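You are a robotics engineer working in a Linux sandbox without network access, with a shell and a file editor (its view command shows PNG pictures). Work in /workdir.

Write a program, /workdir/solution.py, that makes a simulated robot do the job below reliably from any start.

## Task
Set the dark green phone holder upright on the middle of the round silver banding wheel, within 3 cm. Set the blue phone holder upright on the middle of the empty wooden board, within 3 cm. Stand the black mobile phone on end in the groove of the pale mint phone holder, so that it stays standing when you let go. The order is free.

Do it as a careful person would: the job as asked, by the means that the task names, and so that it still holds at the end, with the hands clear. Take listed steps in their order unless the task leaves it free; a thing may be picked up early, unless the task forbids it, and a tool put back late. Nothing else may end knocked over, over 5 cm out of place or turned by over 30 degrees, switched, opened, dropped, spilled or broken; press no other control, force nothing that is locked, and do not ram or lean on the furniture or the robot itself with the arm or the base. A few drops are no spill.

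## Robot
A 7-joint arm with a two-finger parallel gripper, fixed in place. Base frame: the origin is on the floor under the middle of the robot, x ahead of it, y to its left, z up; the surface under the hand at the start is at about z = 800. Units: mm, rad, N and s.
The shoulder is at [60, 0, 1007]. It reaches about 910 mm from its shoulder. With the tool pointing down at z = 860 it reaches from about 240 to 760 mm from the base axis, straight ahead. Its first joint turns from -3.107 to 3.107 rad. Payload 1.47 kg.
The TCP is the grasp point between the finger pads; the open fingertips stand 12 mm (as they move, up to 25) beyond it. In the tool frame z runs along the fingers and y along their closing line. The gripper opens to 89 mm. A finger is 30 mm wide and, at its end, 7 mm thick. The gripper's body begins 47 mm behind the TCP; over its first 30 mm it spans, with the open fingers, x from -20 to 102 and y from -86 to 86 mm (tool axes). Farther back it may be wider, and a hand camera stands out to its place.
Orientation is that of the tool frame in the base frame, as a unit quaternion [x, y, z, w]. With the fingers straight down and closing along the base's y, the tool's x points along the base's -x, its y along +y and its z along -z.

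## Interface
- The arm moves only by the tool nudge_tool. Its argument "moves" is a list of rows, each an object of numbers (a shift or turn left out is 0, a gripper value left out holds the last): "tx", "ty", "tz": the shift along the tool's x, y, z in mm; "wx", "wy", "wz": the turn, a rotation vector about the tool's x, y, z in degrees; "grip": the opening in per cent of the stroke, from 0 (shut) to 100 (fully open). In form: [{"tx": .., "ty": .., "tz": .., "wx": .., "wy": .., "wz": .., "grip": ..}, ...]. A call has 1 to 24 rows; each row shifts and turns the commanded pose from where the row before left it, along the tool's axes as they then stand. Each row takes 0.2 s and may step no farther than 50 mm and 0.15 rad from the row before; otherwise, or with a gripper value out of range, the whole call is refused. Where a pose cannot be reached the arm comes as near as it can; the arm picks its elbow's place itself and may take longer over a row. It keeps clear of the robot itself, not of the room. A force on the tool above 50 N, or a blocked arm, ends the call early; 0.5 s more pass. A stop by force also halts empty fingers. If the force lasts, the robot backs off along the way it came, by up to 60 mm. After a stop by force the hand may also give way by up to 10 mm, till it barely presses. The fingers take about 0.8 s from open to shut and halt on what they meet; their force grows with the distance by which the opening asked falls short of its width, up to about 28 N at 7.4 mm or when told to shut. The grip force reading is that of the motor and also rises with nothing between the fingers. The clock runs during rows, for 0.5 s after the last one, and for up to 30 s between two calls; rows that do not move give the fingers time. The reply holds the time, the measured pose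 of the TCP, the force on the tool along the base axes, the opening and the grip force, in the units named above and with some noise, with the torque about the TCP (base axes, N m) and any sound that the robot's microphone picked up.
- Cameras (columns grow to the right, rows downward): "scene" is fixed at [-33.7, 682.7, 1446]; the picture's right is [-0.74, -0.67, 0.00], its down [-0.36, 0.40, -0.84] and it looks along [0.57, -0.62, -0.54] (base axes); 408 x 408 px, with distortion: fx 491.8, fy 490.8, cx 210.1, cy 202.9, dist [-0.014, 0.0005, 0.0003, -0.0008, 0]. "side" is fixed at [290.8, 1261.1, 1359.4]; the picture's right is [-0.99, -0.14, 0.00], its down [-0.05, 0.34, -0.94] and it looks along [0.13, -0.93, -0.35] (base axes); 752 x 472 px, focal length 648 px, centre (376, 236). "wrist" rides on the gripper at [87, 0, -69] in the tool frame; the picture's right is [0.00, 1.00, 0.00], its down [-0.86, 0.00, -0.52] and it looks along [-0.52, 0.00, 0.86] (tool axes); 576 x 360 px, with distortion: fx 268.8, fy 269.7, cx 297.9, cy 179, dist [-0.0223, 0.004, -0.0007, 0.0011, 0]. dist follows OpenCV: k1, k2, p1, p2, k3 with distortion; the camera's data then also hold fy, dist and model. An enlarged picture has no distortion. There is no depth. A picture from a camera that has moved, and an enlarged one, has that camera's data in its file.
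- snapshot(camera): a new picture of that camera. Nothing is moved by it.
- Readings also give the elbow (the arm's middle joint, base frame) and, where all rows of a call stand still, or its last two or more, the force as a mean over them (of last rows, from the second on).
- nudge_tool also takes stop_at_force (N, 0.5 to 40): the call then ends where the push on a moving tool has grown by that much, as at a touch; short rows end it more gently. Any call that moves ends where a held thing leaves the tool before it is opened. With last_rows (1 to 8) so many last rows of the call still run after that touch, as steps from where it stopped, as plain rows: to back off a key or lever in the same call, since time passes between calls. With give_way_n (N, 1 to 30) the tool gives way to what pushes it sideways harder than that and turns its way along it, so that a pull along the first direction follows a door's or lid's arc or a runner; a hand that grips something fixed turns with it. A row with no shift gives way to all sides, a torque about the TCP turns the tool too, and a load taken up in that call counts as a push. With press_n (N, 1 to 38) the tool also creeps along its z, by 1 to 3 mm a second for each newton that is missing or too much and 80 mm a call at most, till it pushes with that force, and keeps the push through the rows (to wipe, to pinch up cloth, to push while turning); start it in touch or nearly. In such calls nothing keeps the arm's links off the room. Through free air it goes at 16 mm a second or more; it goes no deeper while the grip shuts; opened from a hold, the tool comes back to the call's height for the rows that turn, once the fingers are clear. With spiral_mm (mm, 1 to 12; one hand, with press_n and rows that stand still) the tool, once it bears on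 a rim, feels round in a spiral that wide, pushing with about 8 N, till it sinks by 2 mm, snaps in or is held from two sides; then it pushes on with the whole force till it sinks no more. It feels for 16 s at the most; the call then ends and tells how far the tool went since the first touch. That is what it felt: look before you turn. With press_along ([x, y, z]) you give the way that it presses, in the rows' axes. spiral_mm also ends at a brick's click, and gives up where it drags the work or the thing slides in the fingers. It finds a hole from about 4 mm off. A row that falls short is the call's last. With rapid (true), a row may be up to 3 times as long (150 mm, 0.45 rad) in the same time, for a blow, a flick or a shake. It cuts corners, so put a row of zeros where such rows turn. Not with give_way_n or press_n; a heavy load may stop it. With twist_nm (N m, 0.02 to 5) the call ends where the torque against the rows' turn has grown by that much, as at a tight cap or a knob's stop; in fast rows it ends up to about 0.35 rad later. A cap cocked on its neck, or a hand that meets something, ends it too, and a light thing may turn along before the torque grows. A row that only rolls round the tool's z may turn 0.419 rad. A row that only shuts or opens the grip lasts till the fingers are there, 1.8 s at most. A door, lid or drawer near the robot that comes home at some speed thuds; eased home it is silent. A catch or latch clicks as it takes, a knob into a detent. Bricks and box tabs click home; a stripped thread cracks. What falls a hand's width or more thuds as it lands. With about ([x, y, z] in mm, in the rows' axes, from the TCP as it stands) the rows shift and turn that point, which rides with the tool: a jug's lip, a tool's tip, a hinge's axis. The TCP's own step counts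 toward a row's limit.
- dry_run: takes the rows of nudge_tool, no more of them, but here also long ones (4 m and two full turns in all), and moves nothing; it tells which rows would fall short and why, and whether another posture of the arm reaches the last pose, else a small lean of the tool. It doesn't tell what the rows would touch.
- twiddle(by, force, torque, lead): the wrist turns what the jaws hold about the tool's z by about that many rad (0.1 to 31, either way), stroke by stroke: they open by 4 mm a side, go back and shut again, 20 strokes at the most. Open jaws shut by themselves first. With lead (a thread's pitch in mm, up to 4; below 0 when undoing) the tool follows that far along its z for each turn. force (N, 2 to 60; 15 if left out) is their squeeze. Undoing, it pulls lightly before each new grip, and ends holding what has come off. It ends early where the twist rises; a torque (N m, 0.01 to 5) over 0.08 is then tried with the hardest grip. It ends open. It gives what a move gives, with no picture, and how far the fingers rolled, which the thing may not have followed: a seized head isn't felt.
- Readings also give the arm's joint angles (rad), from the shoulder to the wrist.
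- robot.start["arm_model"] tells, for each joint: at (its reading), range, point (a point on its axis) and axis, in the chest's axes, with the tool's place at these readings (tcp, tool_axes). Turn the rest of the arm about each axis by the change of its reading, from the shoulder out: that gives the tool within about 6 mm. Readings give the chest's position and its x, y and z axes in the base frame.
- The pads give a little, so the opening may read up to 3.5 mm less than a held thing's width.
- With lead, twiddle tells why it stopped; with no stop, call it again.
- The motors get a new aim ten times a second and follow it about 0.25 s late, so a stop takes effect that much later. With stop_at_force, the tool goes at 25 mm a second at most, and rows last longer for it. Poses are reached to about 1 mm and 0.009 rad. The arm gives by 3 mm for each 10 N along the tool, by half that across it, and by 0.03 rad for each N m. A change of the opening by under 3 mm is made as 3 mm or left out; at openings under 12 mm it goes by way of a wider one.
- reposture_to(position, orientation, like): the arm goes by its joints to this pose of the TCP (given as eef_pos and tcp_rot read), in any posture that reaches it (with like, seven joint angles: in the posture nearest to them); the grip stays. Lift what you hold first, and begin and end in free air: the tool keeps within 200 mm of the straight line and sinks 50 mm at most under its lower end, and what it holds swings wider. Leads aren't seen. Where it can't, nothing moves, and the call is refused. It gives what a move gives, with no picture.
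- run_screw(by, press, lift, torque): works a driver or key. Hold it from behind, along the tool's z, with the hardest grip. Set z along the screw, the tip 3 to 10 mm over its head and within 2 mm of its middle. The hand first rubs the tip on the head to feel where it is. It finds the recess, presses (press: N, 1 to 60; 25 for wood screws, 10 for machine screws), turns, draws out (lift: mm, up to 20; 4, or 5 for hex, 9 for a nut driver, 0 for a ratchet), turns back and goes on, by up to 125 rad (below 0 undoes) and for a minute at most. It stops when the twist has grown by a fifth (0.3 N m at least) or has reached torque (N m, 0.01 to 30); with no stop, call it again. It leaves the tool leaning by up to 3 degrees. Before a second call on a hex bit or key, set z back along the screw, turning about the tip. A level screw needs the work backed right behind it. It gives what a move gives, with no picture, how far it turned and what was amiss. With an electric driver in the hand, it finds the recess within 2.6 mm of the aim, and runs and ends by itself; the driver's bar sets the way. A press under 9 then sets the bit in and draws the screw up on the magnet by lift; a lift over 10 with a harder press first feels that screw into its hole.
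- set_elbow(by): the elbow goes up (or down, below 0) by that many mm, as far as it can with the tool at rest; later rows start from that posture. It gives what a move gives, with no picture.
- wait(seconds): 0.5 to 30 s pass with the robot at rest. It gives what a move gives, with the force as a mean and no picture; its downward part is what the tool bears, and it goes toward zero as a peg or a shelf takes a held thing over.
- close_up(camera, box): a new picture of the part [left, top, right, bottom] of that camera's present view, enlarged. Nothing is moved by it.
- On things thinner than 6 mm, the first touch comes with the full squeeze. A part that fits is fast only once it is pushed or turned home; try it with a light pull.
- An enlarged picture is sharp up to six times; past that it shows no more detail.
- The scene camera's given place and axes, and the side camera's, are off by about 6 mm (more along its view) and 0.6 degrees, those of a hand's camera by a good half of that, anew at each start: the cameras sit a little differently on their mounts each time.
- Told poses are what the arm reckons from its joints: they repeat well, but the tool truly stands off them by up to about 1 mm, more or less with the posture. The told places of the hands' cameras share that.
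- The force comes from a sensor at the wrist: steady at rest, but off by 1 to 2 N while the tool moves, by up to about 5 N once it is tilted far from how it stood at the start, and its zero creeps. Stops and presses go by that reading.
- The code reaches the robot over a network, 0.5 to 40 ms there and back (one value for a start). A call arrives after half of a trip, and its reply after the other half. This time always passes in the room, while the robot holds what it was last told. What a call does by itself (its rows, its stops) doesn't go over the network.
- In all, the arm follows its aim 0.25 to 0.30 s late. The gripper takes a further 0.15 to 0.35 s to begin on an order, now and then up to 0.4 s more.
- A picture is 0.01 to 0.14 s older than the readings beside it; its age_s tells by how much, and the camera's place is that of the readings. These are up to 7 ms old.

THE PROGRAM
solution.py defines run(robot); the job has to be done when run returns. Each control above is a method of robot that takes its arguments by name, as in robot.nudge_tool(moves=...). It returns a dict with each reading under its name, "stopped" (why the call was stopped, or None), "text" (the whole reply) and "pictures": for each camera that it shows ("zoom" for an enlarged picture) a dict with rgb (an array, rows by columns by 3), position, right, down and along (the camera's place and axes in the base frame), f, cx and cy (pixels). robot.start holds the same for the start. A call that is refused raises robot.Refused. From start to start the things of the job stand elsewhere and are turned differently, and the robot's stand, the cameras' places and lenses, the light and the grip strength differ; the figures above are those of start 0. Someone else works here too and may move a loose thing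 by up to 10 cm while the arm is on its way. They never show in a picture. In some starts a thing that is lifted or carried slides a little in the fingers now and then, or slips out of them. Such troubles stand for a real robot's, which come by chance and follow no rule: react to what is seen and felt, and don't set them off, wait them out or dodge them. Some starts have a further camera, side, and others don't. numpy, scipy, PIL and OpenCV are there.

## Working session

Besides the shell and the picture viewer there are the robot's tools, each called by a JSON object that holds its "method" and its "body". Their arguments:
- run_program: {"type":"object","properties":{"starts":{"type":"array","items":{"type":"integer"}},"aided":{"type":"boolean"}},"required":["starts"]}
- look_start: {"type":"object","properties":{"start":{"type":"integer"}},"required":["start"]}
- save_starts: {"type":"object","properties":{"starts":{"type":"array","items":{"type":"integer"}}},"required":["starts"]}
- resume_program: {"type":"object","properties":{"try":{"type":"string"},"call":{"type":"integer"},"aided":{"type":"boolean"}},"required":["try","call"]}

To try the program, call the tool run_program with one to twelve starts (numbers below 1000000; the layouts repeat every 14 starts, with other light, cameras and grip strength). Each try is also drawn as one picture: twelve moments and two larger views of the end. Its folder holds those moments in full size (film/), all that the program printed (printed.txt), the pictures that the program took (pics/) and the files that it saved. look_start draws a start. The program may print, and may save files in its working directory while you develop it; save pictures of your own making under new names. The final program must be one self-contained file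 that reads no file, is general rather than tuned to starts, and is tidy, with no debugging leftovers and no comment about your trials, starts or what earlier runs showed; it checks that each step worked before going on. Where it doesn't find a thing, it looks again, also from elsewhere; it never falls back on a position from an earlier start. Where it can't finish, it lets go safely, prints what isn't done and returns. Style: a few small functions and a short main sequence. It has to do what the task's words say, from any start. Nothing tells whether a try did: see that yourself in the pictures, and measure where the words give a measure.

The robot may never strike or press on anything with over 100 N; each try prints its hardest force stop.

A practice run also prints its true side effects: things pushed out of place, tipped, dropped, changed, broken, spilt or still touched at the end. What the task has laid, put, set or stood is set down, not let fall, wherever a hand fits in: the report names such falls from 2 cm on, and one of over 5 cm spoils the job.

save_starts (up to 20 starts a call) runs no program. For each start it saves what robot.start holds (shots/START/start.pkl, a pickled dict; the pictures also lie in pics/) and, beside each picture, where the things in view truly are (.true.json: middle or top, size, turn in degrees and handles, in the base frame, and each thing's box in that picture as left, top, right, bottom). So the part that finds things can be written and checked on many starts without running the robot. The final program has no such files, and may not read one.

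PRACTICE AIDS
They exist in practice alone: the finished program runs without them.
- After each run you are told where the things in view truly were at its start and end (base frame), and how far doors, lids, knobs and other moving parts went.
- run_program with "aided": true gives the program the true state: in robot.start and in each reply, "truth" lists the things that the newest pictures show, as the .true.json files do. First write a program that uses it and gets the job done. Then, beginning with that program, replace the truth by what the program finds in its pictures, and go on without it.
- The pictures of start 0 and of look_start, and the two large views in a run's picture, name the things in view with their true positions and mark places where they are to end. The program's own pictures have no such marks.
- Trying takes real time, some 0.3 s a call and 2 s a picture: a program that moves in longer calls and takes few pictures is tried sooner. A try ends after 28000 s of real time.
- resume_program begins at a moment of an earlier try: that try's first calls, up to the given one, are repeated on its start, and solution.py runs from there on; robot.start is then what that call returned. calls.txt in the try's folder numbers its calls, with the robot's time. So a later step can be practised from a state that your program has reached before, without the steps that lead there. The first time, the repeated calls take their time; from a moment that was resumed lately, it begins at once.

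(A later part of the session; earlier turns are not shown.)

{"method": "run_program", "body": {"starts": [25,216,243,264,274,251,231,245,227,257,248,222]}}

```text
start 25: the program ran to its end; ended at 377 s after 263 calls; force stops 0; side effects: none; picture: runs/017_start25/film.png
truly, at the start (base frame, mm): dark green phone holder middle [595.0, 437.0, 817.0], turned 74.0 degrees; banding wheel top top [690.0, -170.0, 860.0], turned -90.0 degrees; blue phone holder middle [910.0, 193.0, 818.0], turned -161.0 degrees; ware board top [379.0, -103.0, 812.0], turned 102.0 degrees; mobile phone middle [745.0, 111.0, 805.0], turned 166.0 degrees; mint phone holder groove top [480.0, 350.0, 806.0], turned -90.0 degrees; mint phone holder middle [480.0, 358.0, 820.0], turned -90.0 degrees; needle tool middle [611.0, 21.0, 805.0], turned -138.0 degrees
truly, at the end (base frame, mm): dark green phone holder middle [688.0, -171.0, 877.0], turned 74.0 degrees; banding wheel top top [690.0, -170.0, 860.0], turned -90.0 degrees; blue phone holder middle [379.0, -103.0, 830.0], turned -100.0 degrees; ware board top [379.0, -103.0, 812.0], turned 102.0 degrees; mobile phone middle [479.0, 379.0, 878.0], turned -1.0 degrees; mint phone holder groove top [480.0, 352.0, 806.0], turned -91.0 degrees; needle tool middle [611.0, 21.0, 805.0], turned -138.0 degrees; phone side button middle [518.0, 387.0, 898.0], slid to -0.0 (shut 0.0, open 1.0); mint phone holder middle [480.0, 360.0, 820.0], turned -91.0 degrees; lime green phone holder middle [825.0, 325.0, 820.0], turned -171.0 degrees; banding wheel middle [690.0, -170.0, 854.0], turned to 0.0 degrees (shut 0.0, open 360.0)
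truly, parts that move: banding wheel turns from 0 (shut) to 360 (open) degrees: 0 at the start, 0 to 0.6 on the way, 0 at the end; kiln door latch turns from 0 (shut) to 90 (open) degrees: -0 at the start, -0 to -0 on the way, -0 at the end; phone side button slides from 0 (shut) to 1 (open) mm: -0 at the start, -0 to -0 on the way, -0 at the end; volume up button slides from 0 (shut) to 1 (open) mm: -0 at the start, -0 to -0 on the way, -0 at the end
  stopped 165 stopped in row 7: the held thing left the tool; the commande
Setback: a move was stopped: stopped in row 7: the held thing left the tool; the commanded pose is now the measured one
Done: both holders are in place and the phone stands in the groove.

start 216: the program ran to its end; ended at 310 s after 216 calls; force stops 0; side effects: none; picture: runs/017_start216/film.png
truly, at the start (base frame, mm): dark green phone holder middle [704.0, 264.0, 817.0], turned -92.0 degrees; banding wheel top top [640.0, -120.0, 860.0], turned -90.0 degrees; blue phone holder middle [807.0, 194.0, 818.0], turned 81.0 degrees; ware board top [304.0, 114.0, 812.0], turned -106.0 degrees; mobile phone middle [551.0, 263.0, 805.0], turned -32.0 degrees; mint phone holder groove top [430.0, 400.0, 806.0], turned -90.0 degrees; mint phone holder middle [430.0, 408.0, 820.0], turned -90.0 degrees; ware board middle [304.0, 114.0, 806.0], turned -106.0 degrees; needle tool middle [561.0, 71.0, 805.0], turned -138.0 degrees
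truly, at the end (base frame, mm): dark green phone holder middle [640.0, -120.0, 877.0], turned -93.0 degrees; banding wheel top top [640.0, -120.0, 860.0], turned -91.0 degrees; blue phone holder middle [302.0, 113.0, 830.0], turned -8.0 degrees; ware board top [304.0, 114.0, 812.0], turned -106.0 degrees; mobile phone middle [429.0, 428.0, 878.0], turned 0.0 degrees; mint phone holder groove top [430.0, 400.0, 806.0], turned -90.0 degrees; needle tool middle [561.0, 71.0, 805.0], turned -138.0 degrees; banding wheel middle [640.0, -120.0, 854.0], turned to -0.6 degrees (shut 0.0, open 360.0); lime green phone holder middle [775.0, 375.0, 820.0], turned -171.0 degrees; black glaze brush middle [814.0, -25.0, 806.0], turned -87.0 degrees; banding wheel base middle [640.0, -120.0, 820.0], turned -90.0 degrees; mint glaze jar lid middle [973.0, 155.0, 889.0], turned -96.0 degrees; lime glaze jar lid middle [965.0, 270.0, 889.0], turned -90.0 degrees; red glaze brush middle [859.0, -20.0, 806.0], turned -82.0 degrees; mint phone holder middle [430.0, 409.0, 820.0], turned -90.0 degrees; ware board middle [304.0, 114.0, 806.0], turned -106.0 degrees
truly, parts that move: banding wheel turns from 0 (shut) to 360 (open) degrees: 0 at the start, -0.6 to 0.5 on the way, -0.6 at the end; kiln door latch turns from 0 (shut) to 90 (open) degrees: -0 at the start, -0 to -0 on the way, -0 at the end; kiln power switch turns from -12 (shut) to 12 (open) degrees: -12 at the start, -12 to -12 on the way, -12 at the end; phone side button slides from 0 (shut) to 1 (open) mm: -0 at the start, -0 to -0 on the way, -0 at the end; volume down button slides from 0 (shut) to 1 (open) mm: -0 at the start, -0 to -0 on the way, -0 at the end; volume up button slides from 0 (shut) to 1 (open)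 mm: -0 at the start, -0 to -0 on the way, -0 at the end
Done: both holders are in place and the phone stands in the groove.

start 243: the program ran to its end; ended at 297 s after 201 calls; force stops 0; side effects: none; picture: runs/017_start243/film.png
truly, at the start (base frame, mm): dark green phone holder middle [693.0, -21.0, 817.0], turned 113.0 degrees; banding wheel top top [640.0, -220.0, 860.0], turned -90.0 degrees; blue phone holder middle [600.0, 184.0, 818.0], turned 40.0 degrees; ware board top [322.0, -73.0, 812.0], turned -93.0 degrees; mobile phone middle [620.0, 327.0, 805.0], turned -125.0 degrees; mint phone holder groove top [430.0, 300.0, 806.0], turned -90.0 degrees; ware board middle [322.0, -73.0, 806.0], turned -93.0 degrees; needle tool middle [561.0, -29.0, 805.0], turned -138.0 degrees; mint phone holder middle [430.0, 308.0, 820.0], turned -90.0 degrees; banding wheel middle [640.0, -220.0, 854.0], turned to 0.0 degrees (shut 0.0, open 360.0)
truly, at the end (base frame, mm): dark green phone holder middle [640.0, -221.0, 877.0], turned 114.0 degrees; banding wheel top top [640.0, -220.0, 860.0], turned -89.0 degrees; blue phone holder middle [323.0, -70.0, 830.0], turned 132.0 degrees; ware board top [322.0, -73.0, 812.0], turned -93.0 degrees; mobile phone middle [430.0, 327.0, 878.0], turned -1.0 degrees; mint phone holder groove top [430.0, 300.0, 806.0], turned -91.0 degrees; needle tool middle [561.0, -29.0, 805.0], turned -138.0 degrees; lime green phone holder middle [775.0, 275.0, 820.0], turned -171.0 degrees; mint phone holder middle [430.0, 309.0, 820.0], turned -91.0 degrees; lime glaze jar lid middle [965.0, 170.0, 889.0], turned -90.0 degrees; mint glaze jar lid middle [973.0, 55.0, 889.0], turned -96.0 degrees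; green glaze jar lid middle [973.0, 285.0, 889.0], turned -81.0 degrees; lime glaze jar middle [965.0, 170.0, 846.0], turned -90.0 degrees
truly, parts that move: banding wheel turns from 0 (shut) to 360 (open) degrees: 0 at the start, -0.5 to 0.6 on the way, 0.5 at the end; kiln door latch turns from 0 (shut) to 90 (open) degrees: -0 at the start, -0 to -0 on the way, -0 at the end; kiln power switch turns from -12 (shut) to 12 (open) degrees: -12 at the start, -12 to -12 on the way, -12 at the end; phone side button slides from 0 (shut) to 1 (open) mm: -0 at the start, -0 to -0 on the way, -0 at the end; volume down button slides from 0 (shut) to 1 (open) mm: -0 at the start, -0 to -0 on the way, -0 at the end; volume up button slides from 0 (shut) to 1 (open) mm: -0 at the start, -0 to -0 on the way, -0 at the end
Done: both holders are in place and the phone stands in the groove.

start 264: the program ran to its end; ended at 872 s after 571 calls; force stops 0; side effects: none; picture: runs/017_start264/film.png
truly, at the start (base frame, mm): dark green phone holder middle [693.0, 175.0, 817.0], turned -3.0 degrees; banding wheel top top [640.0, -170.0, 860.0], turned -90.0 degrees; blue phone holder middle [697.0, 67.0, 818.0], turned 0.0 degrees; ware board top [344.0, 126.0, 812.0], turned 92.0 degrees; mobile phone middle [553.0, 296.0, 805.0], turned -4.0 degrees; mint phone holder groove top [430.0, 350.0, 806.0], turned -90.0 degrees; mint phone holder middle [430.0, 358.0, 820.0], turned -90.0 degrees; ware board middle [344.0, 126.0, 806.0], turned 92.0 degrees; needle tool middle [561.0, 21.0, 805.0], turned -138.0 degrees; lime green phone holder middle [775.0, 325.0, 820.0], turned -171.0 degrees
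truly, at the end (base frame, mm): dark green phone holder middle [640.0, -169.0, 877.0], turned 3.0 degrees; banding wheel top top [640.0, -170.0, 860.0], turned -90.0 degrees; blue phone holder middle [344.0, 134.0, 830.0], turned -92.0 degrees; ware board top [344.0, 126.0, 812.0], turned 92.0 degrees; mobile phone middle [430.0, 377.0, 878.0], turned 0.0 degrees; mint phone holder groove top [430.0, 350.0, 806.0], turned -90.0 degrees; needle tool middle [554.0, 24.0, 805.0], turned -145.0 degrees; lime green phone holder middle [775.0, 325.0, 820.0], turned -171.0 degrees; mint phone holder middle [430.0, 358.0, 820.0], turned -90.0 degrees; banding wheel middle [640.0, -170.0, 854.0], turned to 0.2 degrees (shut 0.0, open 360.0); lime glaze jar lid middle [965.0, 220.0, 889.0], turned -90.0 degrees; ware board middle [344.0, 126.0, 806.0], turned 92.0 degrees; mint glaze jar lid middle [973.0, 105.0, 889.0], turned -96.0 degrees; black glaze brush middle [814.0, -75.0, 806.0], turned -87.0 degrees; banding wheel base middle [640.0, -170.0, 820.0], turned -90.0 degrees
truly, parts that move: banding wheel turns from 0 (shut) to 360 (open) degrees: 0 at the start, 0 to 0.9 on the way, 0.2 at the end; phone side button slides from 0 (shut) to 1 (open) mm: -0 at the start, -0 to -0 on the way, -0 at the end; volume down button slides from 0 (shut) to 1 (open) mm: -0 at the start, -0 to -0 on the way, -0 at the end; volume up button slides from 0 (shut) to 1 (open) mm: -0 at the start, -0 to -0 on the way, -0 at the end
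  stopped 103 stopped in row 9: the held thing left the tool; the commande
Setback: a move was stopped: stopped in row 9: the held thing left the tool; the commanded pose is now the measured one
Setback: a move was stopped: stopped in row 9: the force on the tool changed by as much as was asked; the commanded pose now lies on the row's line, as far along as the tool got
Setback: a move fell short
  stopped 229 stopped in row 6: the held thing left the tool; the commande
Setback: a move was stopped: stopped in row 6: the held thing left the tool; the commanded pose is now the measured one
Setback: a move fell short
Setback: a move was stopped: stopped in row 9: the force on the tool changed by as much as was asked; the commanded pose now lies on the row's line, as far along as the tool got
Setback: a move was stopped: stopped in row 9: the force on the tool changed by as much as was asked; the commanded pose now lies on the row's line, as far along as the tool got
Setback: a move was stopped: stopped in row 9: the force on the tool changed by as much as was asked; the commanded pose now lies on the row's line, as far along as the tool got
Setback: a move was stopped: stopped in row 9: the force on the tool changed by as much as was asked; the commanded pose now lies on the row's line, as far along as the tool got
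Done: both holders are in place and the phone stands in the groove.

start 274: the program ran to its end; ended at 354 s after 251 calls; force stops 0; side effects: none; picture: runs/017_start274/film.png
truly, at the start (base frame, mm): dark green phone holder middle [679.0, 60.0, 817.0], turned -175.0 degrees; banding wheel top top [640.0, -170.0, 860.0], turned -90.0 degrees; blue phone holder middle [622.0, 381.0, 818.0], turned -56.0 degrees; ware board top [360.0, 107.0, 812.0], turned 96.0 degrees; mobile phone middle [586.0, 202.0, 805.0], turned 70.0 degrees; mint phone holder groove top [430.0, 350.0, 806.0], turned -90.0 degrees; ware board middle [360.0, 107.0, 806.0], turned 96.0 degrees; mint phone holder middle [430.0, 358.0, 820.0], turned -90.0 degrees; needle tool middle [561.0, 21.0, 805.0], turned -138.0 degrees
truly, at the end (base frame, mm): dark green phone holder middle [641.0, -170.0, 877.0], turned -175.0 degrees; banding wheel top top [640.0, -170.0, 860.0], turned -90.0 degrees; blue phone holder middle [360.0, 110.0, 830.0], turned -55.0 degrees; ware board top [360.0, 107.0, 812.0], turned 96.0 degrees; mobile phone middle [430.0, 378.0, 878.0], turned 0.0 degrees; needle tool middle [561.0, 21.0, 805.0], turned -138.0 degrees; lime green phone holder middle [775.0, 325.0, 820.0], turned -171.0 degrees; ware board middle [360.0, 107.0, 806.0], turned 96.0 degrees; banding wheel middle [640.0, -170.0, 854.0], turned to -0.2 degrees (shut 0.0, open 360.0); mint phone holder middle [430.0, 359.0, 820.0], turned -90.0 degrees; lime glaze jar lid middle [965.0, 220.0, 889.0], turned -90.0 degrees; mint glaze jar lid middle [973.0, 105.0, 889.0], turned -96.0 degrees; black glaze brush middle [814.0, -75.0, 806.0], turned -87.0 degrees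; banding wheel base middle [640.0, -170.0, 820.0], turned -90.0 degrees
truly, parts that move: banding wheel turns from 0 (shut) to 360 (open) degrees: 0 at the start, -0.2 to 0 on the way, -0.2 at the end; volume up button slides from 0 (shut) to 1 (open) mm: -0 at the start, -0 to -0 on the way, -0 at the end; volume down button slides from 0 (shut) to 1 (open) mm: -0 at the start, -0 to -0 on the way, -0 at the end; kiln door latch turns from 0 (shut) to 90 (open) degrees: -0 at the start, -0 to -0 on the way, -0 at the end; phone side button slides from 0 (shut) to 1 (open) mm: -0 at the start, -0 to -0 on the way, -0 at the end
  stopped 163 stopped in row 5: the held thing left the tool; the commande
Setback: a move was stopped: stopped in row 5: the held thing left the tool; the commanded pose is now the measured one
Done: both holders are in place and the phone stands in the groove.

start 251: the program ran to its end; ended at 307 s after 220 calls; force stops 0; side effects: none; picture: runs/017_start251/film.png
truly, at the start (base frame, mm): dark green phone holder middle [664.0, -13.0, 817.0], turned -163.0 degrees; banding wheel top top [640.0, -370.0, 860.0], turned -90.0 degrees; blue phone holder middle [832.0, -31.0, 818.0], turned 146.0 degrees; ware board top [327.0, -64.0, 812.0], turned -81.0 degrees; mobile phone middle [611.0, 149.0, 805.0], turned -105.0 degrees; mint phone holder groove top [430.0, 150.0, 806.0], turned -90.0 degrees; ware board middle [327.0, -64.0, 806.0], turned -81.0 degrees; needle tool middle [561.0, -179.0, 805.0], turned -138.0 degrees; mint phone holder middle [430.0, 158.0, 820.0], turned -90.0 degrees; banding wheel middle [640.0, -370.0, 854.0], turned to 0.0 degrees (shut 0.0, open 360.0); volume down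 button middle [644.0, 180.0, 806.0], slid to -0.0 (shut 0.0, open 1.0); volume up button middle [659.0, 176.0, 806.0], slid to -0.0 (shut 0.0, open 1.0); banding wheel base middle [640.0, -370.0, 820.0], turned -90.0 degrees
truly, at the end (base frame, mm): dark green phone holder middle [639.0, -370.0, 877.0], turned -131.0 degrees; banding wheel top top [640.0, -370.0, 860.0], turned -90.0 degrees; blue phone holder middle [329.0, -65.0, 830.0], turned 55.0 degrees; ware board top [327.0, -64.0, 812.0], turned -81.0 degrees; mobile phone middle [429.0, 177.0, 878.0], turned 0.0 degrees; volume up button middle [391.0, 193.0, 915.0], slid to -0.0 (shut 0.0, open 1.0); volume down button middle [390.0, 186.0, 900.0], slid to -0.0 (shut 0.0, open 1.0); lime green phone holder middle [775.0, 125.0, 820.0], turned -171.0 degrees; mint phone holder middle [430.0, 158.0, 820.0], turned -90.0 degrees; green glaze jar lid middle [973.0, 135.0, 889.0], turned -81.0 degrees; blue glaze jar lid middle [965.0, 250.0, 889.0], turned -81.0 degrees; lime glaze jar lid middle [965.0, 20.0, 889.0], turned -90.0 degrees; thick dowel middle [789.0, 410.0, 813.0], turned -86.0 degrees; slab guide stick middle [630.0, 472.0, 815.0], turned -90.0 degrees; needle tool middle [561.0, -179.0, 805.0], turned -138.0 degrees
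truly, parts that move: banding wheel turns from 0 (shut) to 360 (open) degrees: 0 at the start, -0.4 to 0 on the way, -0.3 at the end; volume down button slides from 0 (shut) to 1 (open) mm: -0 at the start, -0 to -0 on the way, -0 at the end; volume up button slides from 0 (shut) to 1 (open) mm: -0 at the start, -0 to -0 on the way, -0 at the end; phone side button slides from 0 (shut) to 1 (open) mm: -0 at the start, -0 to -0 on the way, -0 at the end
Done: both holders are in place and the phone stands in the groove.

start 231: the program ran to its end; ended at 418 s after 293 calls; force stops 0; side effects: none; picture: runs/017_start231/film.png
truly, at the start (base frame, mm): dark green phone holder middle [700.0, 42.0, 817.0], turned -25.0 degrees; banding wheel top top [640.0, -170.0, 860.0], turned -90.0 degrees; blue phone holder middle [818.0, 212.0, 818.0], turned 163.0 degrees; ware board top [327.0, -93.0, 812.0], turned -115.0 degrees; mobile phone middle [591.0, 294.0, 805.0], turned 46.0 degrees; mint phone holder groove top [430.0, 350.0, 806.0], turned -90.0 degrees; ware board middle [327.0, -93.0, 806.0], turned -115.0 degrees; needle tool middle [561.0, 21.0, 805.0], turned -138.0 degrees; mint phone holder middle [430.0, 358.0, 820.0], turned -90.0 degrees; banding wheel middle [640.0, -170.0, 854.0], turned to 0.0 degrees (shut 0.0, open 360.0); banding wheel base middle [640.0, -170.0, 820.0], turned -90.0 degrees
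truly, at the end (base frame, mm): dark green phone holder middle [637.0, -170.0, 877.0], turned -24.0 degrees; banding wheel top top [640.0, -170.0, 860.0], turned -91.0 degrees; blue phone holder middle [327.0, -95.0, 830.0], turned -76.0 degrees; ware board top [327.0, -93.0, 812.0], turned -115.0 degrees; mobile phone middle [430.0, 377.0, 878.0], turned 0.0 degrees; mint phone holder groove top [430.0, 350.0, 806.0], turned -90.0 degrees; needle tool middle [561.0, 21.0, 805.0], turned -138.0 degrees; lime green phone holder middle [775.0, 325.0, 820.0], turned -171.0 degrees; banding wheel middle [640.0, -170.0, 854.0], turned to -0.9 degrees (shut 0.0, open 360.0); mint phone holder middle [430.0, 358.0, 820.0], turned -90.0 degrees; lime glaze jar lid middle [965.0, 220.0, 889.0], turned -90.0 degrees; mint glaze jar lid middle [973.0, 105.0, 889.0], turned -96.0 degrees; black glaze brush middle [814.0, -75.0, 806.0], turned -87.0 degrees; banding wheel base middle [640.0, -170.0, 820.0], turned -90.0 degrees
truly, parts that move: banding wheel turns from 0 (shut) to 360 (open) degrees: 0 at the start, -0.9 to 0 on the way, -0.9 at the end; kiln door latch turns from 0 (shut) to 90 (open) degrees: -0 at the start, -0 to -0 on the way, -0 at the end; kiln power switch turns from -12 (shut) to 12 (open) degrees: -12 at the start, -12 to -12 on the way, -12 at the end; volume down button slides from 0 (shut) to 1 (open) mm: -0 at the start, -0 to -0 on the way, -0 at the end; phone side button slides from 0 (shut) to 1 (open) mm: -0 at the start, -0 to -0 on the way, -0 at the end; volume up button slides from 0 (shut) to 1 (open) mm: -0 at the start, -0 to -0 on the way, -0 at the end
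  stopped 158 stopped in row 8: the held thing left the tool; the commande
Setback: a move was stopped: stopped in row 8: the held thing left the tool; the commanded pose is now the measured one
  stopped 205 stopped in row 11: the held thing left the tool; the command
Setback: a move was stopped: stopped in row 11: the held thing left the tool; the commanded pose is now the measured one
Done: both holders are in place and the phone stands in the groove.

start 245: the program ran to its end; ended at 362 s after 251 calls; force stops 0; side effects: none; picture: runs/017_start245/film.png
truly, at the start (base frame, mm): dark green phone holder middle [700.0, 42.0, 817.0], turned -25.0 degrees; banding wheel top top [640.0, -170.0, 860.0], turned -90.0 degrees; blue phone holder middle [818.0, 212.0, 818.0], turned 163.0 degrees; ware board top [327.0, -93.0, 812.0], turned -115.0 degrees; mobile phone middle [591.0, 294.0, 805.0], turned 46.0 degrees; mint phone holder groove top [430.0, 350.0, 806.0], turned -90.0 degrees; needle tool middle [561.0, 21.0, 805.0], turned -138.0 degrees; ware board middle [327.0, -93.0, 806.0], turned -115.0 degrees; mint phone holder middle [430.0, 358.0, 820.0], turned -90.0 degrees; banding wheel middle [640.0, -170.0, 854.0], turned to 0.0 degrees (shut 0.0, open 360.0); banding wheel base middle [640.0, -170.0, 820.0], turned -90.0 degrees
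truly, at the end (base frame, mm): dark green phone holder middle [640.0, -171.0, 877.0], turned -24.0 degrees; banding wheel top top [640.0, -170.0, 860.0], turned -90.0 degrees; blue phone holder middle [328.0, -94.0, 830.0], turned -75.0 degrees; ware board top [327.0, -93.0, 812.0], turned -115.0 degrees; mobile phone middle [431.0, 377.0, 878.0], turned 0.0 degrees; mint phone holder groove top [430.0, 350.0, 806.0], turned -90.0 degrees; needle tool middle [561.0, 21.0, 805.0], turned -138.0 degrees; lime green phone holder middle [775.0, 325.0, 820.0], turned -171.0 degrees; mint phone holder middle [430.0, 358.0, 820.0], turned -90.0 degrees; banding wheel middle [640.0, -170.0, 854.0], turned to -0.3 degrees (shut 0.0, open 360.0); lime glaze jar lid middle [965.0, 220.0, 889.0], turned -90.0 degrees; mint glaze jar lid middle [973.0, 105.0, 889.0], turned -96.0 degrees; black glaze brush middle [814.0, -75.0, 806.0], turned -87.0 degrees; banding wheel base middle [640.0, -170.0, 820.0], turned -90.0 degrees
truly, parts that move: banding wheel turns from 0 (shut) to 360 (open) degrees: 0 at the start, -0.3 to 0.9 on the way, -0.3 at the end; kiln power switch turns from -12 (shut) to 12 (open) degrees: -12 at the start, -12 to -12 on the way, -12 at the end; phone side button slides from 0 (shut) to 1 (open) mm: -0 at the start, -0 to -0 on the way, -0 at the end; volume down button slides from 0 (shut) to 1 (open) mm: -0 at the start, -0 to -0 on the way, -0 at the end; volume up button slides from 0 (shut) to 1 (open) mm: -0 at the start, -0 to -0 on the way, -0 at the end
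  stopped 91 stopped in row 4: the held thing left the tool; the commande
Setback: a move was stopped: stopped in row 4: the held thing left the tool; the commanded pose is now the measured one
Done: both holders are in place and the phone stands in the groove.

start 227: the program ran to its end; ended at 299 s after 210 calls; force stops 0; side effects: none; picture: runs/017_start227/film.png
truly, at the start (base frame, mm): dark green phone holder middle [729.0, 236.0, 817.0], turned -93.0 degrees; banding wheel top top [690.0, -170.0, 860.0], turned -90.0 degrees; blue phone holder middle [765.0, -5.0, 818.0], turned -25.0 degrees; ware board top [351.0, -98.0, 812.0], turned -168.0 degrees; mobile phone middle [636.0, 255.0, 806.0], turned -3.0 degrees; mint phone holder groove top [480.0, 350.0, 806.0], turned -90.0 degrees; ware board middle [351.0, -98.0, 806.0], turned -168.0 degrees; needle tool middle [611.0, 21.0, 805.0], turned -138.0 degrees; mint phone holder middle [480.0, 358.0, 820.0], turned -90.0 degrees
truly, at the end (base frame, mm): dark green phone holder middle [690.0, -168.0, 877.0], turned -93.0 degrees; banding wheel top top [690.0, -170.0, 860.0], turned -90.0 degrees; blue phone holder middle [350.0, -98.0, 830.0], turned 126.0 degrees; ware board top [351.0, -98.0, 812.0], turned -168.0 degrees; mobile phone middle [479.0, 378.0, 878.0], turned 0.0 degrees; mint phone holder groove top [480.0, 350.0, 806.0], turned -90.0 degrees; needle tool middle [611.0, 21.0, 805.0], turned -138.0 degrees; mint phone holder middle [480.0, 359.0, 820.0], turned -90.0 degrees; lime green phone holder middle [825.0, 325.0, 820.0], turned -171.0 degrees; banding wheel middle [690.0, -170.0, 854.0], turned to 0.3 degrees (shut 0.0, open 360.0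)
truly, parts that move: banding wheel turns from 0 (shut) to 360 (open) degrees: 0 at the start, 0 to 0.3 on the way, 0.3 at the end; kiln door latch turns from 0 (shut) to 90 (open) degrees: -0 at the start, -0 to -0 on the way, -0 at the end; phone side button slides from 0 (shut) to 1 (open) mm: -0 at the start, -0 to -0 on the way, -0 at the end; volume down button slides from 0 (shut) to 1 (open) mm: -0 at the start, -0 to -0 on the way, -0 at the end; volume up button slides from 0 (shut) to 1 (open) mm: -0 at the start, -0 to -0 on the way, -0 at the end
Done: both holders are in place and the phone stands in the groove.

start 257: the program ran to its end; ended at 289 s after 203 calls; force stops 0; side effects: none; picture: runs/017_start257/film.png
truly, at the start (base frame, mm): dark green phone holder middle [693.0, -21.0, 817.0], turned 113.0 degrees; banding wheel top top [640.0, -220.0, 860.0], turned -90.0 degrees; blue phone holder middle [600.0, 184.0, 818.0], turned 40.0 degrees; ware board top [322.0, -73.0, 812.0], turned -93.0 degrees; mobile phone middle [620.0, 327.0, 805.0], turned -125.0 degrees; mint phone holder groove top [430.0, 300.0, 806.0], turned -90.0 degrees; ware board middle [322.0, -73.0, 806.0], turned -93.0 degrees; needle tool middle [561.0, -29.0, 805.0], turned -138.0 degrees; banding wheel middle [640.0, -220.0, 854.0], turned to 0.0 degrees (shut 0.0, open 360.0); banding wheel base middle [640.0, -220.0, 820.0], turned -90.0 degrees
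truly, at the end (base frame, mm): dark green phone holder middle [639.0, -220.0, 877.0], turned 113.0 degrees; banding wheel top top [640.0, -220.0, 860.0], turned -88.0 degrees; blue phone holder middle [322.0, -70.0, 830.0], turned 131.0 degrees; ware board top [322.0, -73.0, 812.0], turned -93.0 degrees; mobile phone middle [429.0, 327.0, 878.0], turned 0.0 degrees; mint phone holder groove top [430.0, 300.0, 806.0], turned -90.0 degrees; needle tool middle [561.0, -29.0, 805.0], turned -138.0 degrees; lime green phone holder middle [775.0, 275.0, 820.0], turned -171.0 degrees; mint phone holder middle [430.0, 308.0, 820.0], turned -90.0 degrees; lime glaze jar lid middle [965.0, 170.0, 889.0], turned -90.0 degrees; mint glaze jar lid middle [973.0, 55.0, 889.0], turned -96.0 degrees; green glaze jar lid middle [973.0, 285.0, 889.0], turned -81.0 degrees; lime glaze jar middle [965.0, 170.0, 846.0], turned -90.0 degrees
truly, parts that move: banding wheel turns from 0 (shut) to 360 (open) degrees: 0 at the start, 0 to 1.6 on the way, 1.6 at the end; kiln door latch turns from 0 (shut) to 90 (open) degrees: -0 at the start, -0 to -0 on the way, -0 at the end; kiln power switch turns from -12 (shut) to 12 (open) degrees: -12 at the start, -12 to -12 on the way, -12 at the end; phone side button slides from 0 (shut) to 1 (open) mm: -0 at the start, -0 to -0 on the way, -0 at the end; volume down button slides from 0 (shut) to 1 (open) mm: -0 at the start, -0 to -0 on the way, -0 at the end; volume up button slides from 0 (shut) to 1 (open) mm: -0 at the start, -0 to -0 on the way, -0 at the end
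Done: both holders are in place and the phone stands in the groove.

start 248: the program ran to its end; ended at 463 s after 318 calls; force stops 0; side effects: none; picture: runs/017_start248/film.png
truly, at the start (base frame, mm): dark green phone holder middle [735.0, -78.0, 817.0], turned -113.0 degrees; banding wheel top top [640.0, -370.0, 860.0], turned -90.0 degrees; blue phone holder middle [806.0, 225.0, 818.0], turned -89.0 degrees; ware board top [324.0, -253.0, 812.0], turned 6.0 degrees; mobile phone middle [599.0, 72.0, 805.0], turned 171.0 degrees; mint phone holder groove top [430.0, 150.0, 806.0], turned -90.0 degrees; ware board middle [324.0, -253.0, 806.0], turned 6.0 degrees; needle tool middle [561.0, -179.0, 805.0], turned -138.0 degrees; mint phone holder middle [430.0, 158.0, 820.0], turned -90.0 degrees; banding wheel middle [640.0, -370.0, 854.0], turned to 0.0 degrees (shut 0.0, open 360.0); banding wheel base middle [640.0, -370.0, 820.0], turned -90.0 degrees
truly, at the end (base frame, mm): dark green phone holder middle [640.0, -370.0, 877.0], turned -88.0 degrees; banding wheel top top [640.0, -370.0, 860.0], turned -90.0 degrees; blue phone holder middle [325.0, -256.0, 830.0], turned -28.0 degrees; ware board top [324.0, -253.0, 812.0], turned 6.0 degrees; mobile phone middle [431.0, 178.0, 878.0], turned 0.0 degrees; mint phone holder groove top [430.0, 151.0, 806.0], turned -90.0 degrees; lime green phone holder middle [775.0, 125.0, 820.0], turned -171.0 degrees; mint phone holder middle [430.0, 159.0, 820.0], turned -90.0 degrees; green glaze jar lid middle [973.0, 135.0, 889.0], turned -81.0 degrees; blue glaze jar lid middle [965.0, 250.0, 889.0], turned -81.0 degrees; lime glaze jar lid middle [965.0, 20.0, 889.0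], turned -90.0 degrees; thick dowel middle [789.0, 410.0, 813.0], turned -86.0 degrees; slab guide stick middle [630.0, 472.0, 815.0], turned -90.0 degrees; needle tool middle [561.0, -179.0, 805.0], turned -138.0 degrees; slab guide stick middle [658.0, 480.0, 815.0], turned -91.0 degrees
truly, parts that move: banding wheel turns from 0 (shut) to 360 (open) degrees: 0 at the start, 0 to 0.3 on the way, 0.3 at the end; volume up button slides from 0 (shut) to 1 (open) mm: -0 at the start, -0 to -0 on the way, -0 at the end; volume down button slides from 0 (shut) to 1 (open) mm: -0 at the start, -0 to -0 on the way, -0 at the end; water spray bottle trigger turns from 0 (shut) to 20 (open) degrees: -0 at the start, -0 to -0 on the way, -0 at the end; phone side button slides from 0 (shut) to 1 (open) mm: -0 at the start, -0 to -0 on the way, -0 at the end
  stopped 50 stopped in row 6: the held thing left the tool; the commande
Setback: a move was stopped: stopped in row 6: the held thing left the tool; the commanded pose is now the measured one
Setback: the dark green holder has slid in the fingers
Done: both holders are in place and the phone stands in the groove.

start 222: the program ran to its end; ended at 290 s after 208 calls; force stops 0; side effects: none; picture: runs/017_start222/film.png
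truly, at the start (base frame, mm): dark green phone holder middle [693.0, 175.0, 817.0], turned -3.0 degrees; banding wheel top top [640.0, -170.0, 860.0], turned -90.0 degrees; blue phone holder middle [697.0, 67.0, 818.0], turned 0.0 degrees; ware board top [344.0, 126.0, 812.0], turned 92.0 degrees; mobile phone middle [553.0, 296.0, 805.0], turned -4.0 degrees; mint phone holder groove top [430.0, 350.0, 806.0], turned -90.0 degrees; banding wheel middle [640.0, -170.0, 854.0], turned to 0.0 degrees (shut 0.0, open 360.0); needle tool middle [561.0, 21.0, 805.0], turned -138.0 degrees; banding wheel base middle [640.0, -170.0, 820.0], turned -90.0 degrees; ware board middle [344.0, 126.0, 806.0], turned 92.0 degrees; bisque phone holder middle [500.0, -349.0, 818.0], turned -10.0 degrees; damp clay phone holder middle [639.0, -351.0, 819.0], turned 10.0 degrees; black glaze brush middle [814.0, -75.0, 806.0], turned -87.0 degrees
truly, at the end (base frame, mm): dark green phone holder middle [638.0, -169.0, 877.0], turned -3.0 degrees; banding wheel top top [640.0, -170.0, 860.0], turned -90.0 degrees; blue phone holder middle [343.0, 129.0, 830.0], turned -91.0 degrees; ware board top [344.0, 126.0, 812.0], turned 92.0 degrees; mobile phone middle [430.0, 378.0, 878.0], turned 0.0 degrees; mint phone holder groove top [430.0, 351.0, 806.0], turned -90.0 degrees; needle tool middle [561.0, 21.0, 805.0], turned -138.0 degrees; lime green phone holder middle [775.0, 325.0, 820.0], turned -171.0 degrees; banding wheel middle [640.0, -170.0, 854.0], turned to -0.3 degrees (shut 0.0, open 360.0); mint phone holder middle [430.0, 359.0, 820.0], turned -90.0 degrees; lime glaze jar lid middle [965.0, 220.0, 889.0], turned -90.0 degrees; ware board middle [344.0, 126.0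, 806.0], turned 92.0 degrees; mint glaze jar lid middle [973.0, 105.0, 889.0], turned -96.0 degrees; black glaze brush middle [814.0, -75.0, 806.0], turned -87.0 degrees; banding wheel base middle [640.0, -170.0, 820.0], turned -90.0 degrees
truly, parts that move: banding wheel turns from 0 (shut) to 360 (open) degrees: 0 at the start, -0.4 to 0.5 on the way, -0.3 at the end; kiln door latch turns from 0 (shut) to 90 (open) degrees: -0 at the start, -0 to -0 on the way, -0 at the end; phone side button slides from 0 (shut) to 1 (open) mm: -0 at the start, -0 to -0 on the way, -0 at the end; volume down button slides from 0 (shut) to 1 (open) mm: -0 at the start, -0 to -0 on the way, -0 at the end; volume up button slides from 0 (shut) to 1 (open) mm: -0 at the start, -0 to -0 on the way, -0 at the end
Done: both holders are in place and the phone stands in the groove.
```

```bash
cd /workdir; grep -v -E "locate (wheel|board|lime|mint)" runs/017_start264/events.txt | cut -c1-170 | head -150
```

```text
23 26.6 locate phone 7 [552.2, 297.0, 800.0, 86.2, 0.0] standing False 0.88
23 26.6 locate green 7 [692.4, 176.7, 800.0, -3.1, 0.0] 0.83
23 26.6 locate blue 7 [696.2, 68.2, 800.0, -0.3, 0.0] 0.89
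23 26.6 plan blue at [-10.0, 0.0, 20.0] head 0 tilt 0 turn -90 lift 48 cpu 6.7
27 50.9 locate blue 1 [695.8, 67.5, 800.0, -0.2, 0.0] 0.95
31 54.2 locate blue 1 [695.4, 67.1, 800.0, -0.2, 0.0] 0.93
38 63.2 check blue [698.3, 67.7, 845.9, -0.3, 9.2] slide [0.4, 4.0] 9.6 0.89 74.1 27.6 Fz -1.6
41 66.6 check blue [588.6, 86.3, 849.7, -27.1, -6.9] slide [0.4, 0.2] 2.5 0.82 74.1 27.7 Fz -1.7
44 70.0 check blue [483.6, 104.3, 848.1, -54.2, -1.0] slide [0.4, -0.5] 1.4 0.89 74.1 27.2 Fz -1.7
47 73.3 check blue [379.4, 122.3, 848.4, -81.6, 1.1] slide [-0.3, -0.5] 2.5 0.89 74.1 27.6 Fz -1.4
50 75.7 check blue [342.9, 128.4, 847.8, -89.8, -0.3] slide [-1.2, -0.2] 2.2 0.89 74.1 28.3 Fz -1.7
52 77.0 check blue [342.9, 128.3, 847.6, -89.8, -0.6] slide [-1.0, -0.1] 1.9 0.88 74.1 27.6 Fz -1.6
52 77.0 confirm board [343.4, 128.1, 800.0, 91.8, 0.0] [343.5, 137.0, 800.0, 90.6, 0.0] 0.94
58 85.4 check blue [343.6, 136.8, 812.9, -91.9, 1.3] slide [-0.8, -0.0] 2.9 0.88 74.1 27.6 Fz 0.0
86 118.9 locate phone 8 [552.3, 297.1, 800.0, 86.0, 0.0] standing False 0.87 0.0 0.0
86 118.9 locate green 8 [692.6, 176.6, 800.0, -2.9, 0.0] 0.84
86 118.9 locate blue 8 [342.4, 135.8, 812.0, -92.2, 0.0] 0.81
86 118.9 plan green at [-16.0, 0.0, 21.0] head 0 tilt 0 turn 0 lift 66 cpu 2.6
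90 139.3 locate green 1 [693.2, 175.6, 800.0, -2.8, 0.0] 0.9
94 142.9 locate green 1 [693.0, 175.6, 800.0, -2.7, 0.0] 0.87
102 153.2 check green [694.3, 176.1, 861.9, -2.5, 8.0] slide [-0.8, 5.4] 8.1 0.89 73.5 27.3 Fz -1.5
103 155.8 SETBACK a move was stopped: stopped in row 9: the held thing left the tool; the commanded pose is now the measured one
131 187.4 locate phone 8 [552.0, 297.0, 800.0, 86.1, 0.0] standing False 0.87 -0.0 0.0
131 187.4 locate green 8 [616.9, 108.6, 800.0, 2.2, 0.0] 0.79
131 187.4 locate blue 8 [342.3, 135.9, 812.0, -92.3, 0.0] 0.81
131 187.4 plan green at [-16.0, 0.0, 21.0] head 0 tilt 0 turn 0 lift 66 cpu 2.5
135 205.3 locate green 1 [617.8, 107.7, 800.0, 2.2, 0.0] 0.94
139 208.7 locate green 1 [617.4, 107.2, 800.0, 2.2, 0.0] 0.91
142 213.2 SETBACK a move was stopped: stopped in row 9: the force on the tool changed by as much as was asked; the commanded pose now lies on the row's line, as far along
169 243.3 locate phone 8 [552.3, 296.9, 800.0, 86.1, 0.0] standing False 0.87 0.0 0.0
169 243.3 locate green 8 [617.1, 108.4, 800.0, 2.1, 0.0] 0.77
169 243.3 locate blue 8 [342.6, 136.1, 812.0, -92.2, 0.0] 0.8
169 243.3 plan green at [-16.0, 0.0, 21.0] head 0 tilt 0 turn 0 lift 66 cpu 2.8
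173 259.9 locate green 1 [617.1, 107.4, 800.0, 2.0, 0.0] 0.94
177 263.3 locate green 1 [617.1, 107.2, 800.0, 2.1, 0.0] 0.91
182 271.7 SETBACK a move fell short
189 280.3 check green [616.1, 107.4, 800.8, 2.1, 1.6] slide [-1.2, 7.8] 1.4 0.88 73.2 27.3 Fz -1.0
218 312.9 locate phone 8 [552.2, 296.9, 800.0, 85.9, 0.0] standing False 0.88 0.0 0.0
218 312.9 locate green 8 [615.9, 109.1, 800.0, 2.6, 0.0] 0.78
218 312.9 locate blue 8 [342.6, 136.0, 812.0, -92.4, 0.0] 0.81
218 312.9 plan phone at [-13.0, 0.0, 15.0] head 0 tilt -9 turn 4 lift 66 cpu 1.6
222 329.9 locate phone 1 [552.8, 296.3, 800.0, 85.9, 0.0] 0.81
226 333.4 locate phone 1 [553.3, 296.0, 800.0, 85.7, 0.0] 0.82
229 338.9 SETBACK a move was stopped: stopped in row 6: the held thing left the tool; the commanded pose is now the measured one
257 371.5 locate phone 8 [552.5, 295.5, 800.0, 86.4, 0.0] standing False 0.88 0.0 -0.0
257 371.5 locate green 8 [615.6, 109.3, 800.0, 2.7, 0.0] 0.79
257 371.5 locate blue 8 [342.3, 135.9, 812.0, -92.3, 0.0] 0.81
257 371.5 plan phone at [-13.0, 0.0, 15.0] head 0 tilt -9 turn 4 lift 66 cpu 1.6
261 388.9 locate phone 1 [553.4, 294.5, 800.0, 86.2, 0.0] 0.84
265 392.4 locate phone 1 [553.6, 294.2, 800.0, 86.2, 0.0] 0.82
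272 400.9 check phone [553.2, 293.0, 857.8, 86.0, -0.1] slide [0.1, 3.7] 0.0 0.83 77.2 28.0 Fz -2.3
275 406.4 check phone [447.5, 408.9, 861.1, 89.4, 0.0] slide [-0.0, 3.4] 0.0 0.83 77.2 28.1 Fz -2.2
278 411.5 check phone [428.9, 399.1, 927.1, 90.1, 57.6] slide [-0.5, 4.8] 0.2 0.83 77.2 27.8 Fz -4.8
281 415.0 check phone [428.8, 362.8, 942.0, 89.4, 85.9] slide [-0.7, 5.3] 0.6 0.82 77.2 27.7 Fz -6.0
283 416.3 check phone [428.8, 362.6, 941.7, 89.4, 85.6] slide [-0.9, 5.2] 0.3 0.87 77.2 27.5 Fz -5.5
283 416.3 confirm mint [428.9, 359.8, 800.0, -90.0, 0.0] [429.3, 358.4, 800.0, -90.1, 0.0] 0.93
288 425.9 check phone [429.2, 359.6, 882.5, 87.5, 85.9] slide [-0.4, 4.4] 0.1 0.81 77.2 27.4 Fz -3.3
319 462.1 locate phone 8 [428.7, 383.2, 874.6, 90.6, 66.2] standing True 0.72 0.78 0.47
319 462.1 locate green 8 [615.9, 109.0, 800.0, 2.8, 0.0] 0.77
319 462.1 locate blue 8 [342.3, 135.9, 812.0, -92.3, 0.0] 0.81
319 462.1 plan green at [-16.0, 0.0, 21.0] head 0 tilt 0 turn 0 lift 66 cpu 10.1
323 485.6 locate green 1 [615.9, 108.2, 800.0, 2.7, 0.0] 0.94
327 488.9 locate green 1 [616.0, 108.2, 800.0, 2.3, 0.0] 0.91
332 497.1 SETBACK a move fell short
339 506.0 check green [615.2, 108.2, 800.7, 2.8, 2.2] slide [-1.5, 7.6] 2.1 0.87 73.2 27.7 Fz -0.3
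368 538.6 locate phone 8 [428.7, 383.2, 874.6, 90.1, 66.3] standing True 0.24 0.78 0.47
368 538.6 locate green 8 [614.0, 110.2, 800.0, 3.3, 0.0] 0.78
368 538.6 locate blue 8 [342.5, 135.9, 812.0, -92.3, 0.0] 0.81
368 538.6 plan green at [-16.0, 0.0, 21.0] head 0 tilt 0 turn 0 lift 66 cpu 10.3
372 562.7 locate green 1 [614.4, 108.9, 800.0, 2.9, 0.0] 0.95
376 566.0 locate green 1 [614.5, 109.2, 800.0, 2.7, 0.0] 0.91
377 569.0 SETBACK a move was stopped: stopped in row 9: the force on the tool changed by as much as was asked; the commanded pose now lies on the row's line, as far along
404 599.1 locate phone 8 [428.5, 383.2, 874.4, 89.8, 66.1] standing True 0.75 0.78 0.48
404 599.1 locate green 8 [614.1, 110.0, 800.0, 3.2, 0.0] 0.79
404 599.1 locate blue 8 [342.2, 135.9, 812.0, -92.3, 0.0] 0.81
404 599.1 plan green at [-16.0, 0.0, 21.0] head 0 tilt 0 turn 0 lift 66 cpu 9.8
408 623.4 locate green 1 [614.6, 109.1, 800.0, 3.1, 0.0] 0.93
412 626.7 locate green 1 [614.5, 109.0, 800.0, 3.0, 0.0] 0.92
413 629.6 SETBACK a move was stopped: stopped in row 9: the force on the tool changed by as much as was asked; the commanded pose now lies on the row's line, as far along
440 662.9 locate phone 8 [428.9, 383.3, 875.2, 89.7, 66.6] standing True 0.23 0.78 0.46
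440 662.9 locate green 8 [614.2, 110.0, 800.0, 3.1, 0.0] 0.78
440 662.9 locate blue 8 [342.4, 135.8, 812.0, -92.4, 0.0] 0.8
440 662.9 plan green at [-16.0, 0.0, 21.0] head 0 tilt 0 turn 0 lift 66 cpu 10.0
444 686.3 locate green 1 [614.8, 109.2, 800.0, 2.9, 0.0] 0.93
448 689.6 locate green 1 [614.1, 109.3, 800.0, 2.8, 0.0] 0.91
449 692.6 SETBACK a move was stopped: stopped in row 9: the force on the tool changed by as much as was asked; the commanded pose now lies on the row's line, as far along
476 722.7 locate phone 8 [428.8, 382.9, 875.4, 89.3, 66.3] standing True 0.23 0.78 0.47
476 722.7 locate green 8 [614.0, 110.0, 800.0, 3.2, 0.0] 0.8
476 722.7 locate blue 8 [342.4, 135.8, 812.0, -92.4, 0.0] 0.81
476 722.7 plan green at [-16.0, 0.0, 21.0] head 0 tilt 0 turn 0 lift 66 cpu 10.8
480 747.6 locate green 1 [614.5, 109.2, 800.0, 3.0, 0.0] 0.94
484 750.9 locate green 1 [614.0, 109.2, 800.0, 2.9, 0.0] 0.91
485 754.0 SETBACK a move was stopped: stopped in row 9: the force on the tool changed by as much as was asked; the commanded pose now lies on the row's line, as far along
512 785.5 locate phone 8 [428.7, 383.2, 874.7, 89.7, 66.1] standing True 0.47 0.78 0.51
512 785.5 locate green 8 [613.9, 110.2, 800.0, 3.1, 0.0] 0.8
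512 785.5 locate blue 8 [342.3, 135.8, 812.0, -92.4, 0.0] 0.81
512 785.5 plan green at [-16.0, 0.0, 21.0] head 0 tilt 0 turn 0 lift 66 cpu 10.9
516 810.3 locate green 1 [614.4, 109.3, 800.0, 3.1, 0.0] 0.94
520 813.6 locate green 1 [614.2, 109.2, 800.0, 2.7, 0.0] 0.91
527 822.9 check green [610.3, 106.9, 847.1, 3.0, 0.4] slide [-1.5, 7.1] 1.3 0.89 73.2 27.6 Fz -1.9
530 826.5 check green [625.2, -1.3, 876.1, 3.0, 0.5] slide [-1.0, 7.4] 1.9 0.89 73.2 27.3 Fz -1.7
533 830.3 check green [634.1, -113.2, 885.1, 2.5, 2.7] slide [-2.1, 10.3] 4.3 0.9 73.2 27.9 Fz -1.6
536 833.1 check green [639.5, -168.4, 891.6, 2.7, -0.2] slide [-1.9, 10.1] 4.5 0.91 73.2 27.2 Fz -1.8
538 834.4 check green [639.0, -168.4, 891.8, 2.6, -1.1] slide [-2.0, 9.6] 3.6 0.91 73.2 27.1 Fz -1.7
538 834.4 confirm wheel [639.7, -168.7, 800.0, 0.0, 0.0] [639.3, -169.6, 800.0, 0.0, 0.0] 0.94
543 841.9 check green [640.8, -169.7, 860.4, 3.1, 1.1] slide [-2.3, 10.5] 4.3 0.91 73.2 27.1 Fz -0.3
571 871.9 locate phone 8 [428.8, 383.2, 874.7, 89.9, 66.1] standing True 0.24 0.77 0.48
571 871.9 locate green 8 [639.9, -167.8, 860.0, 2.9, 0.0] 0.84
571 871.9 locate blue 8 [342.6, 135.8, 812.0, -92.4, 0.0] 0.81
```

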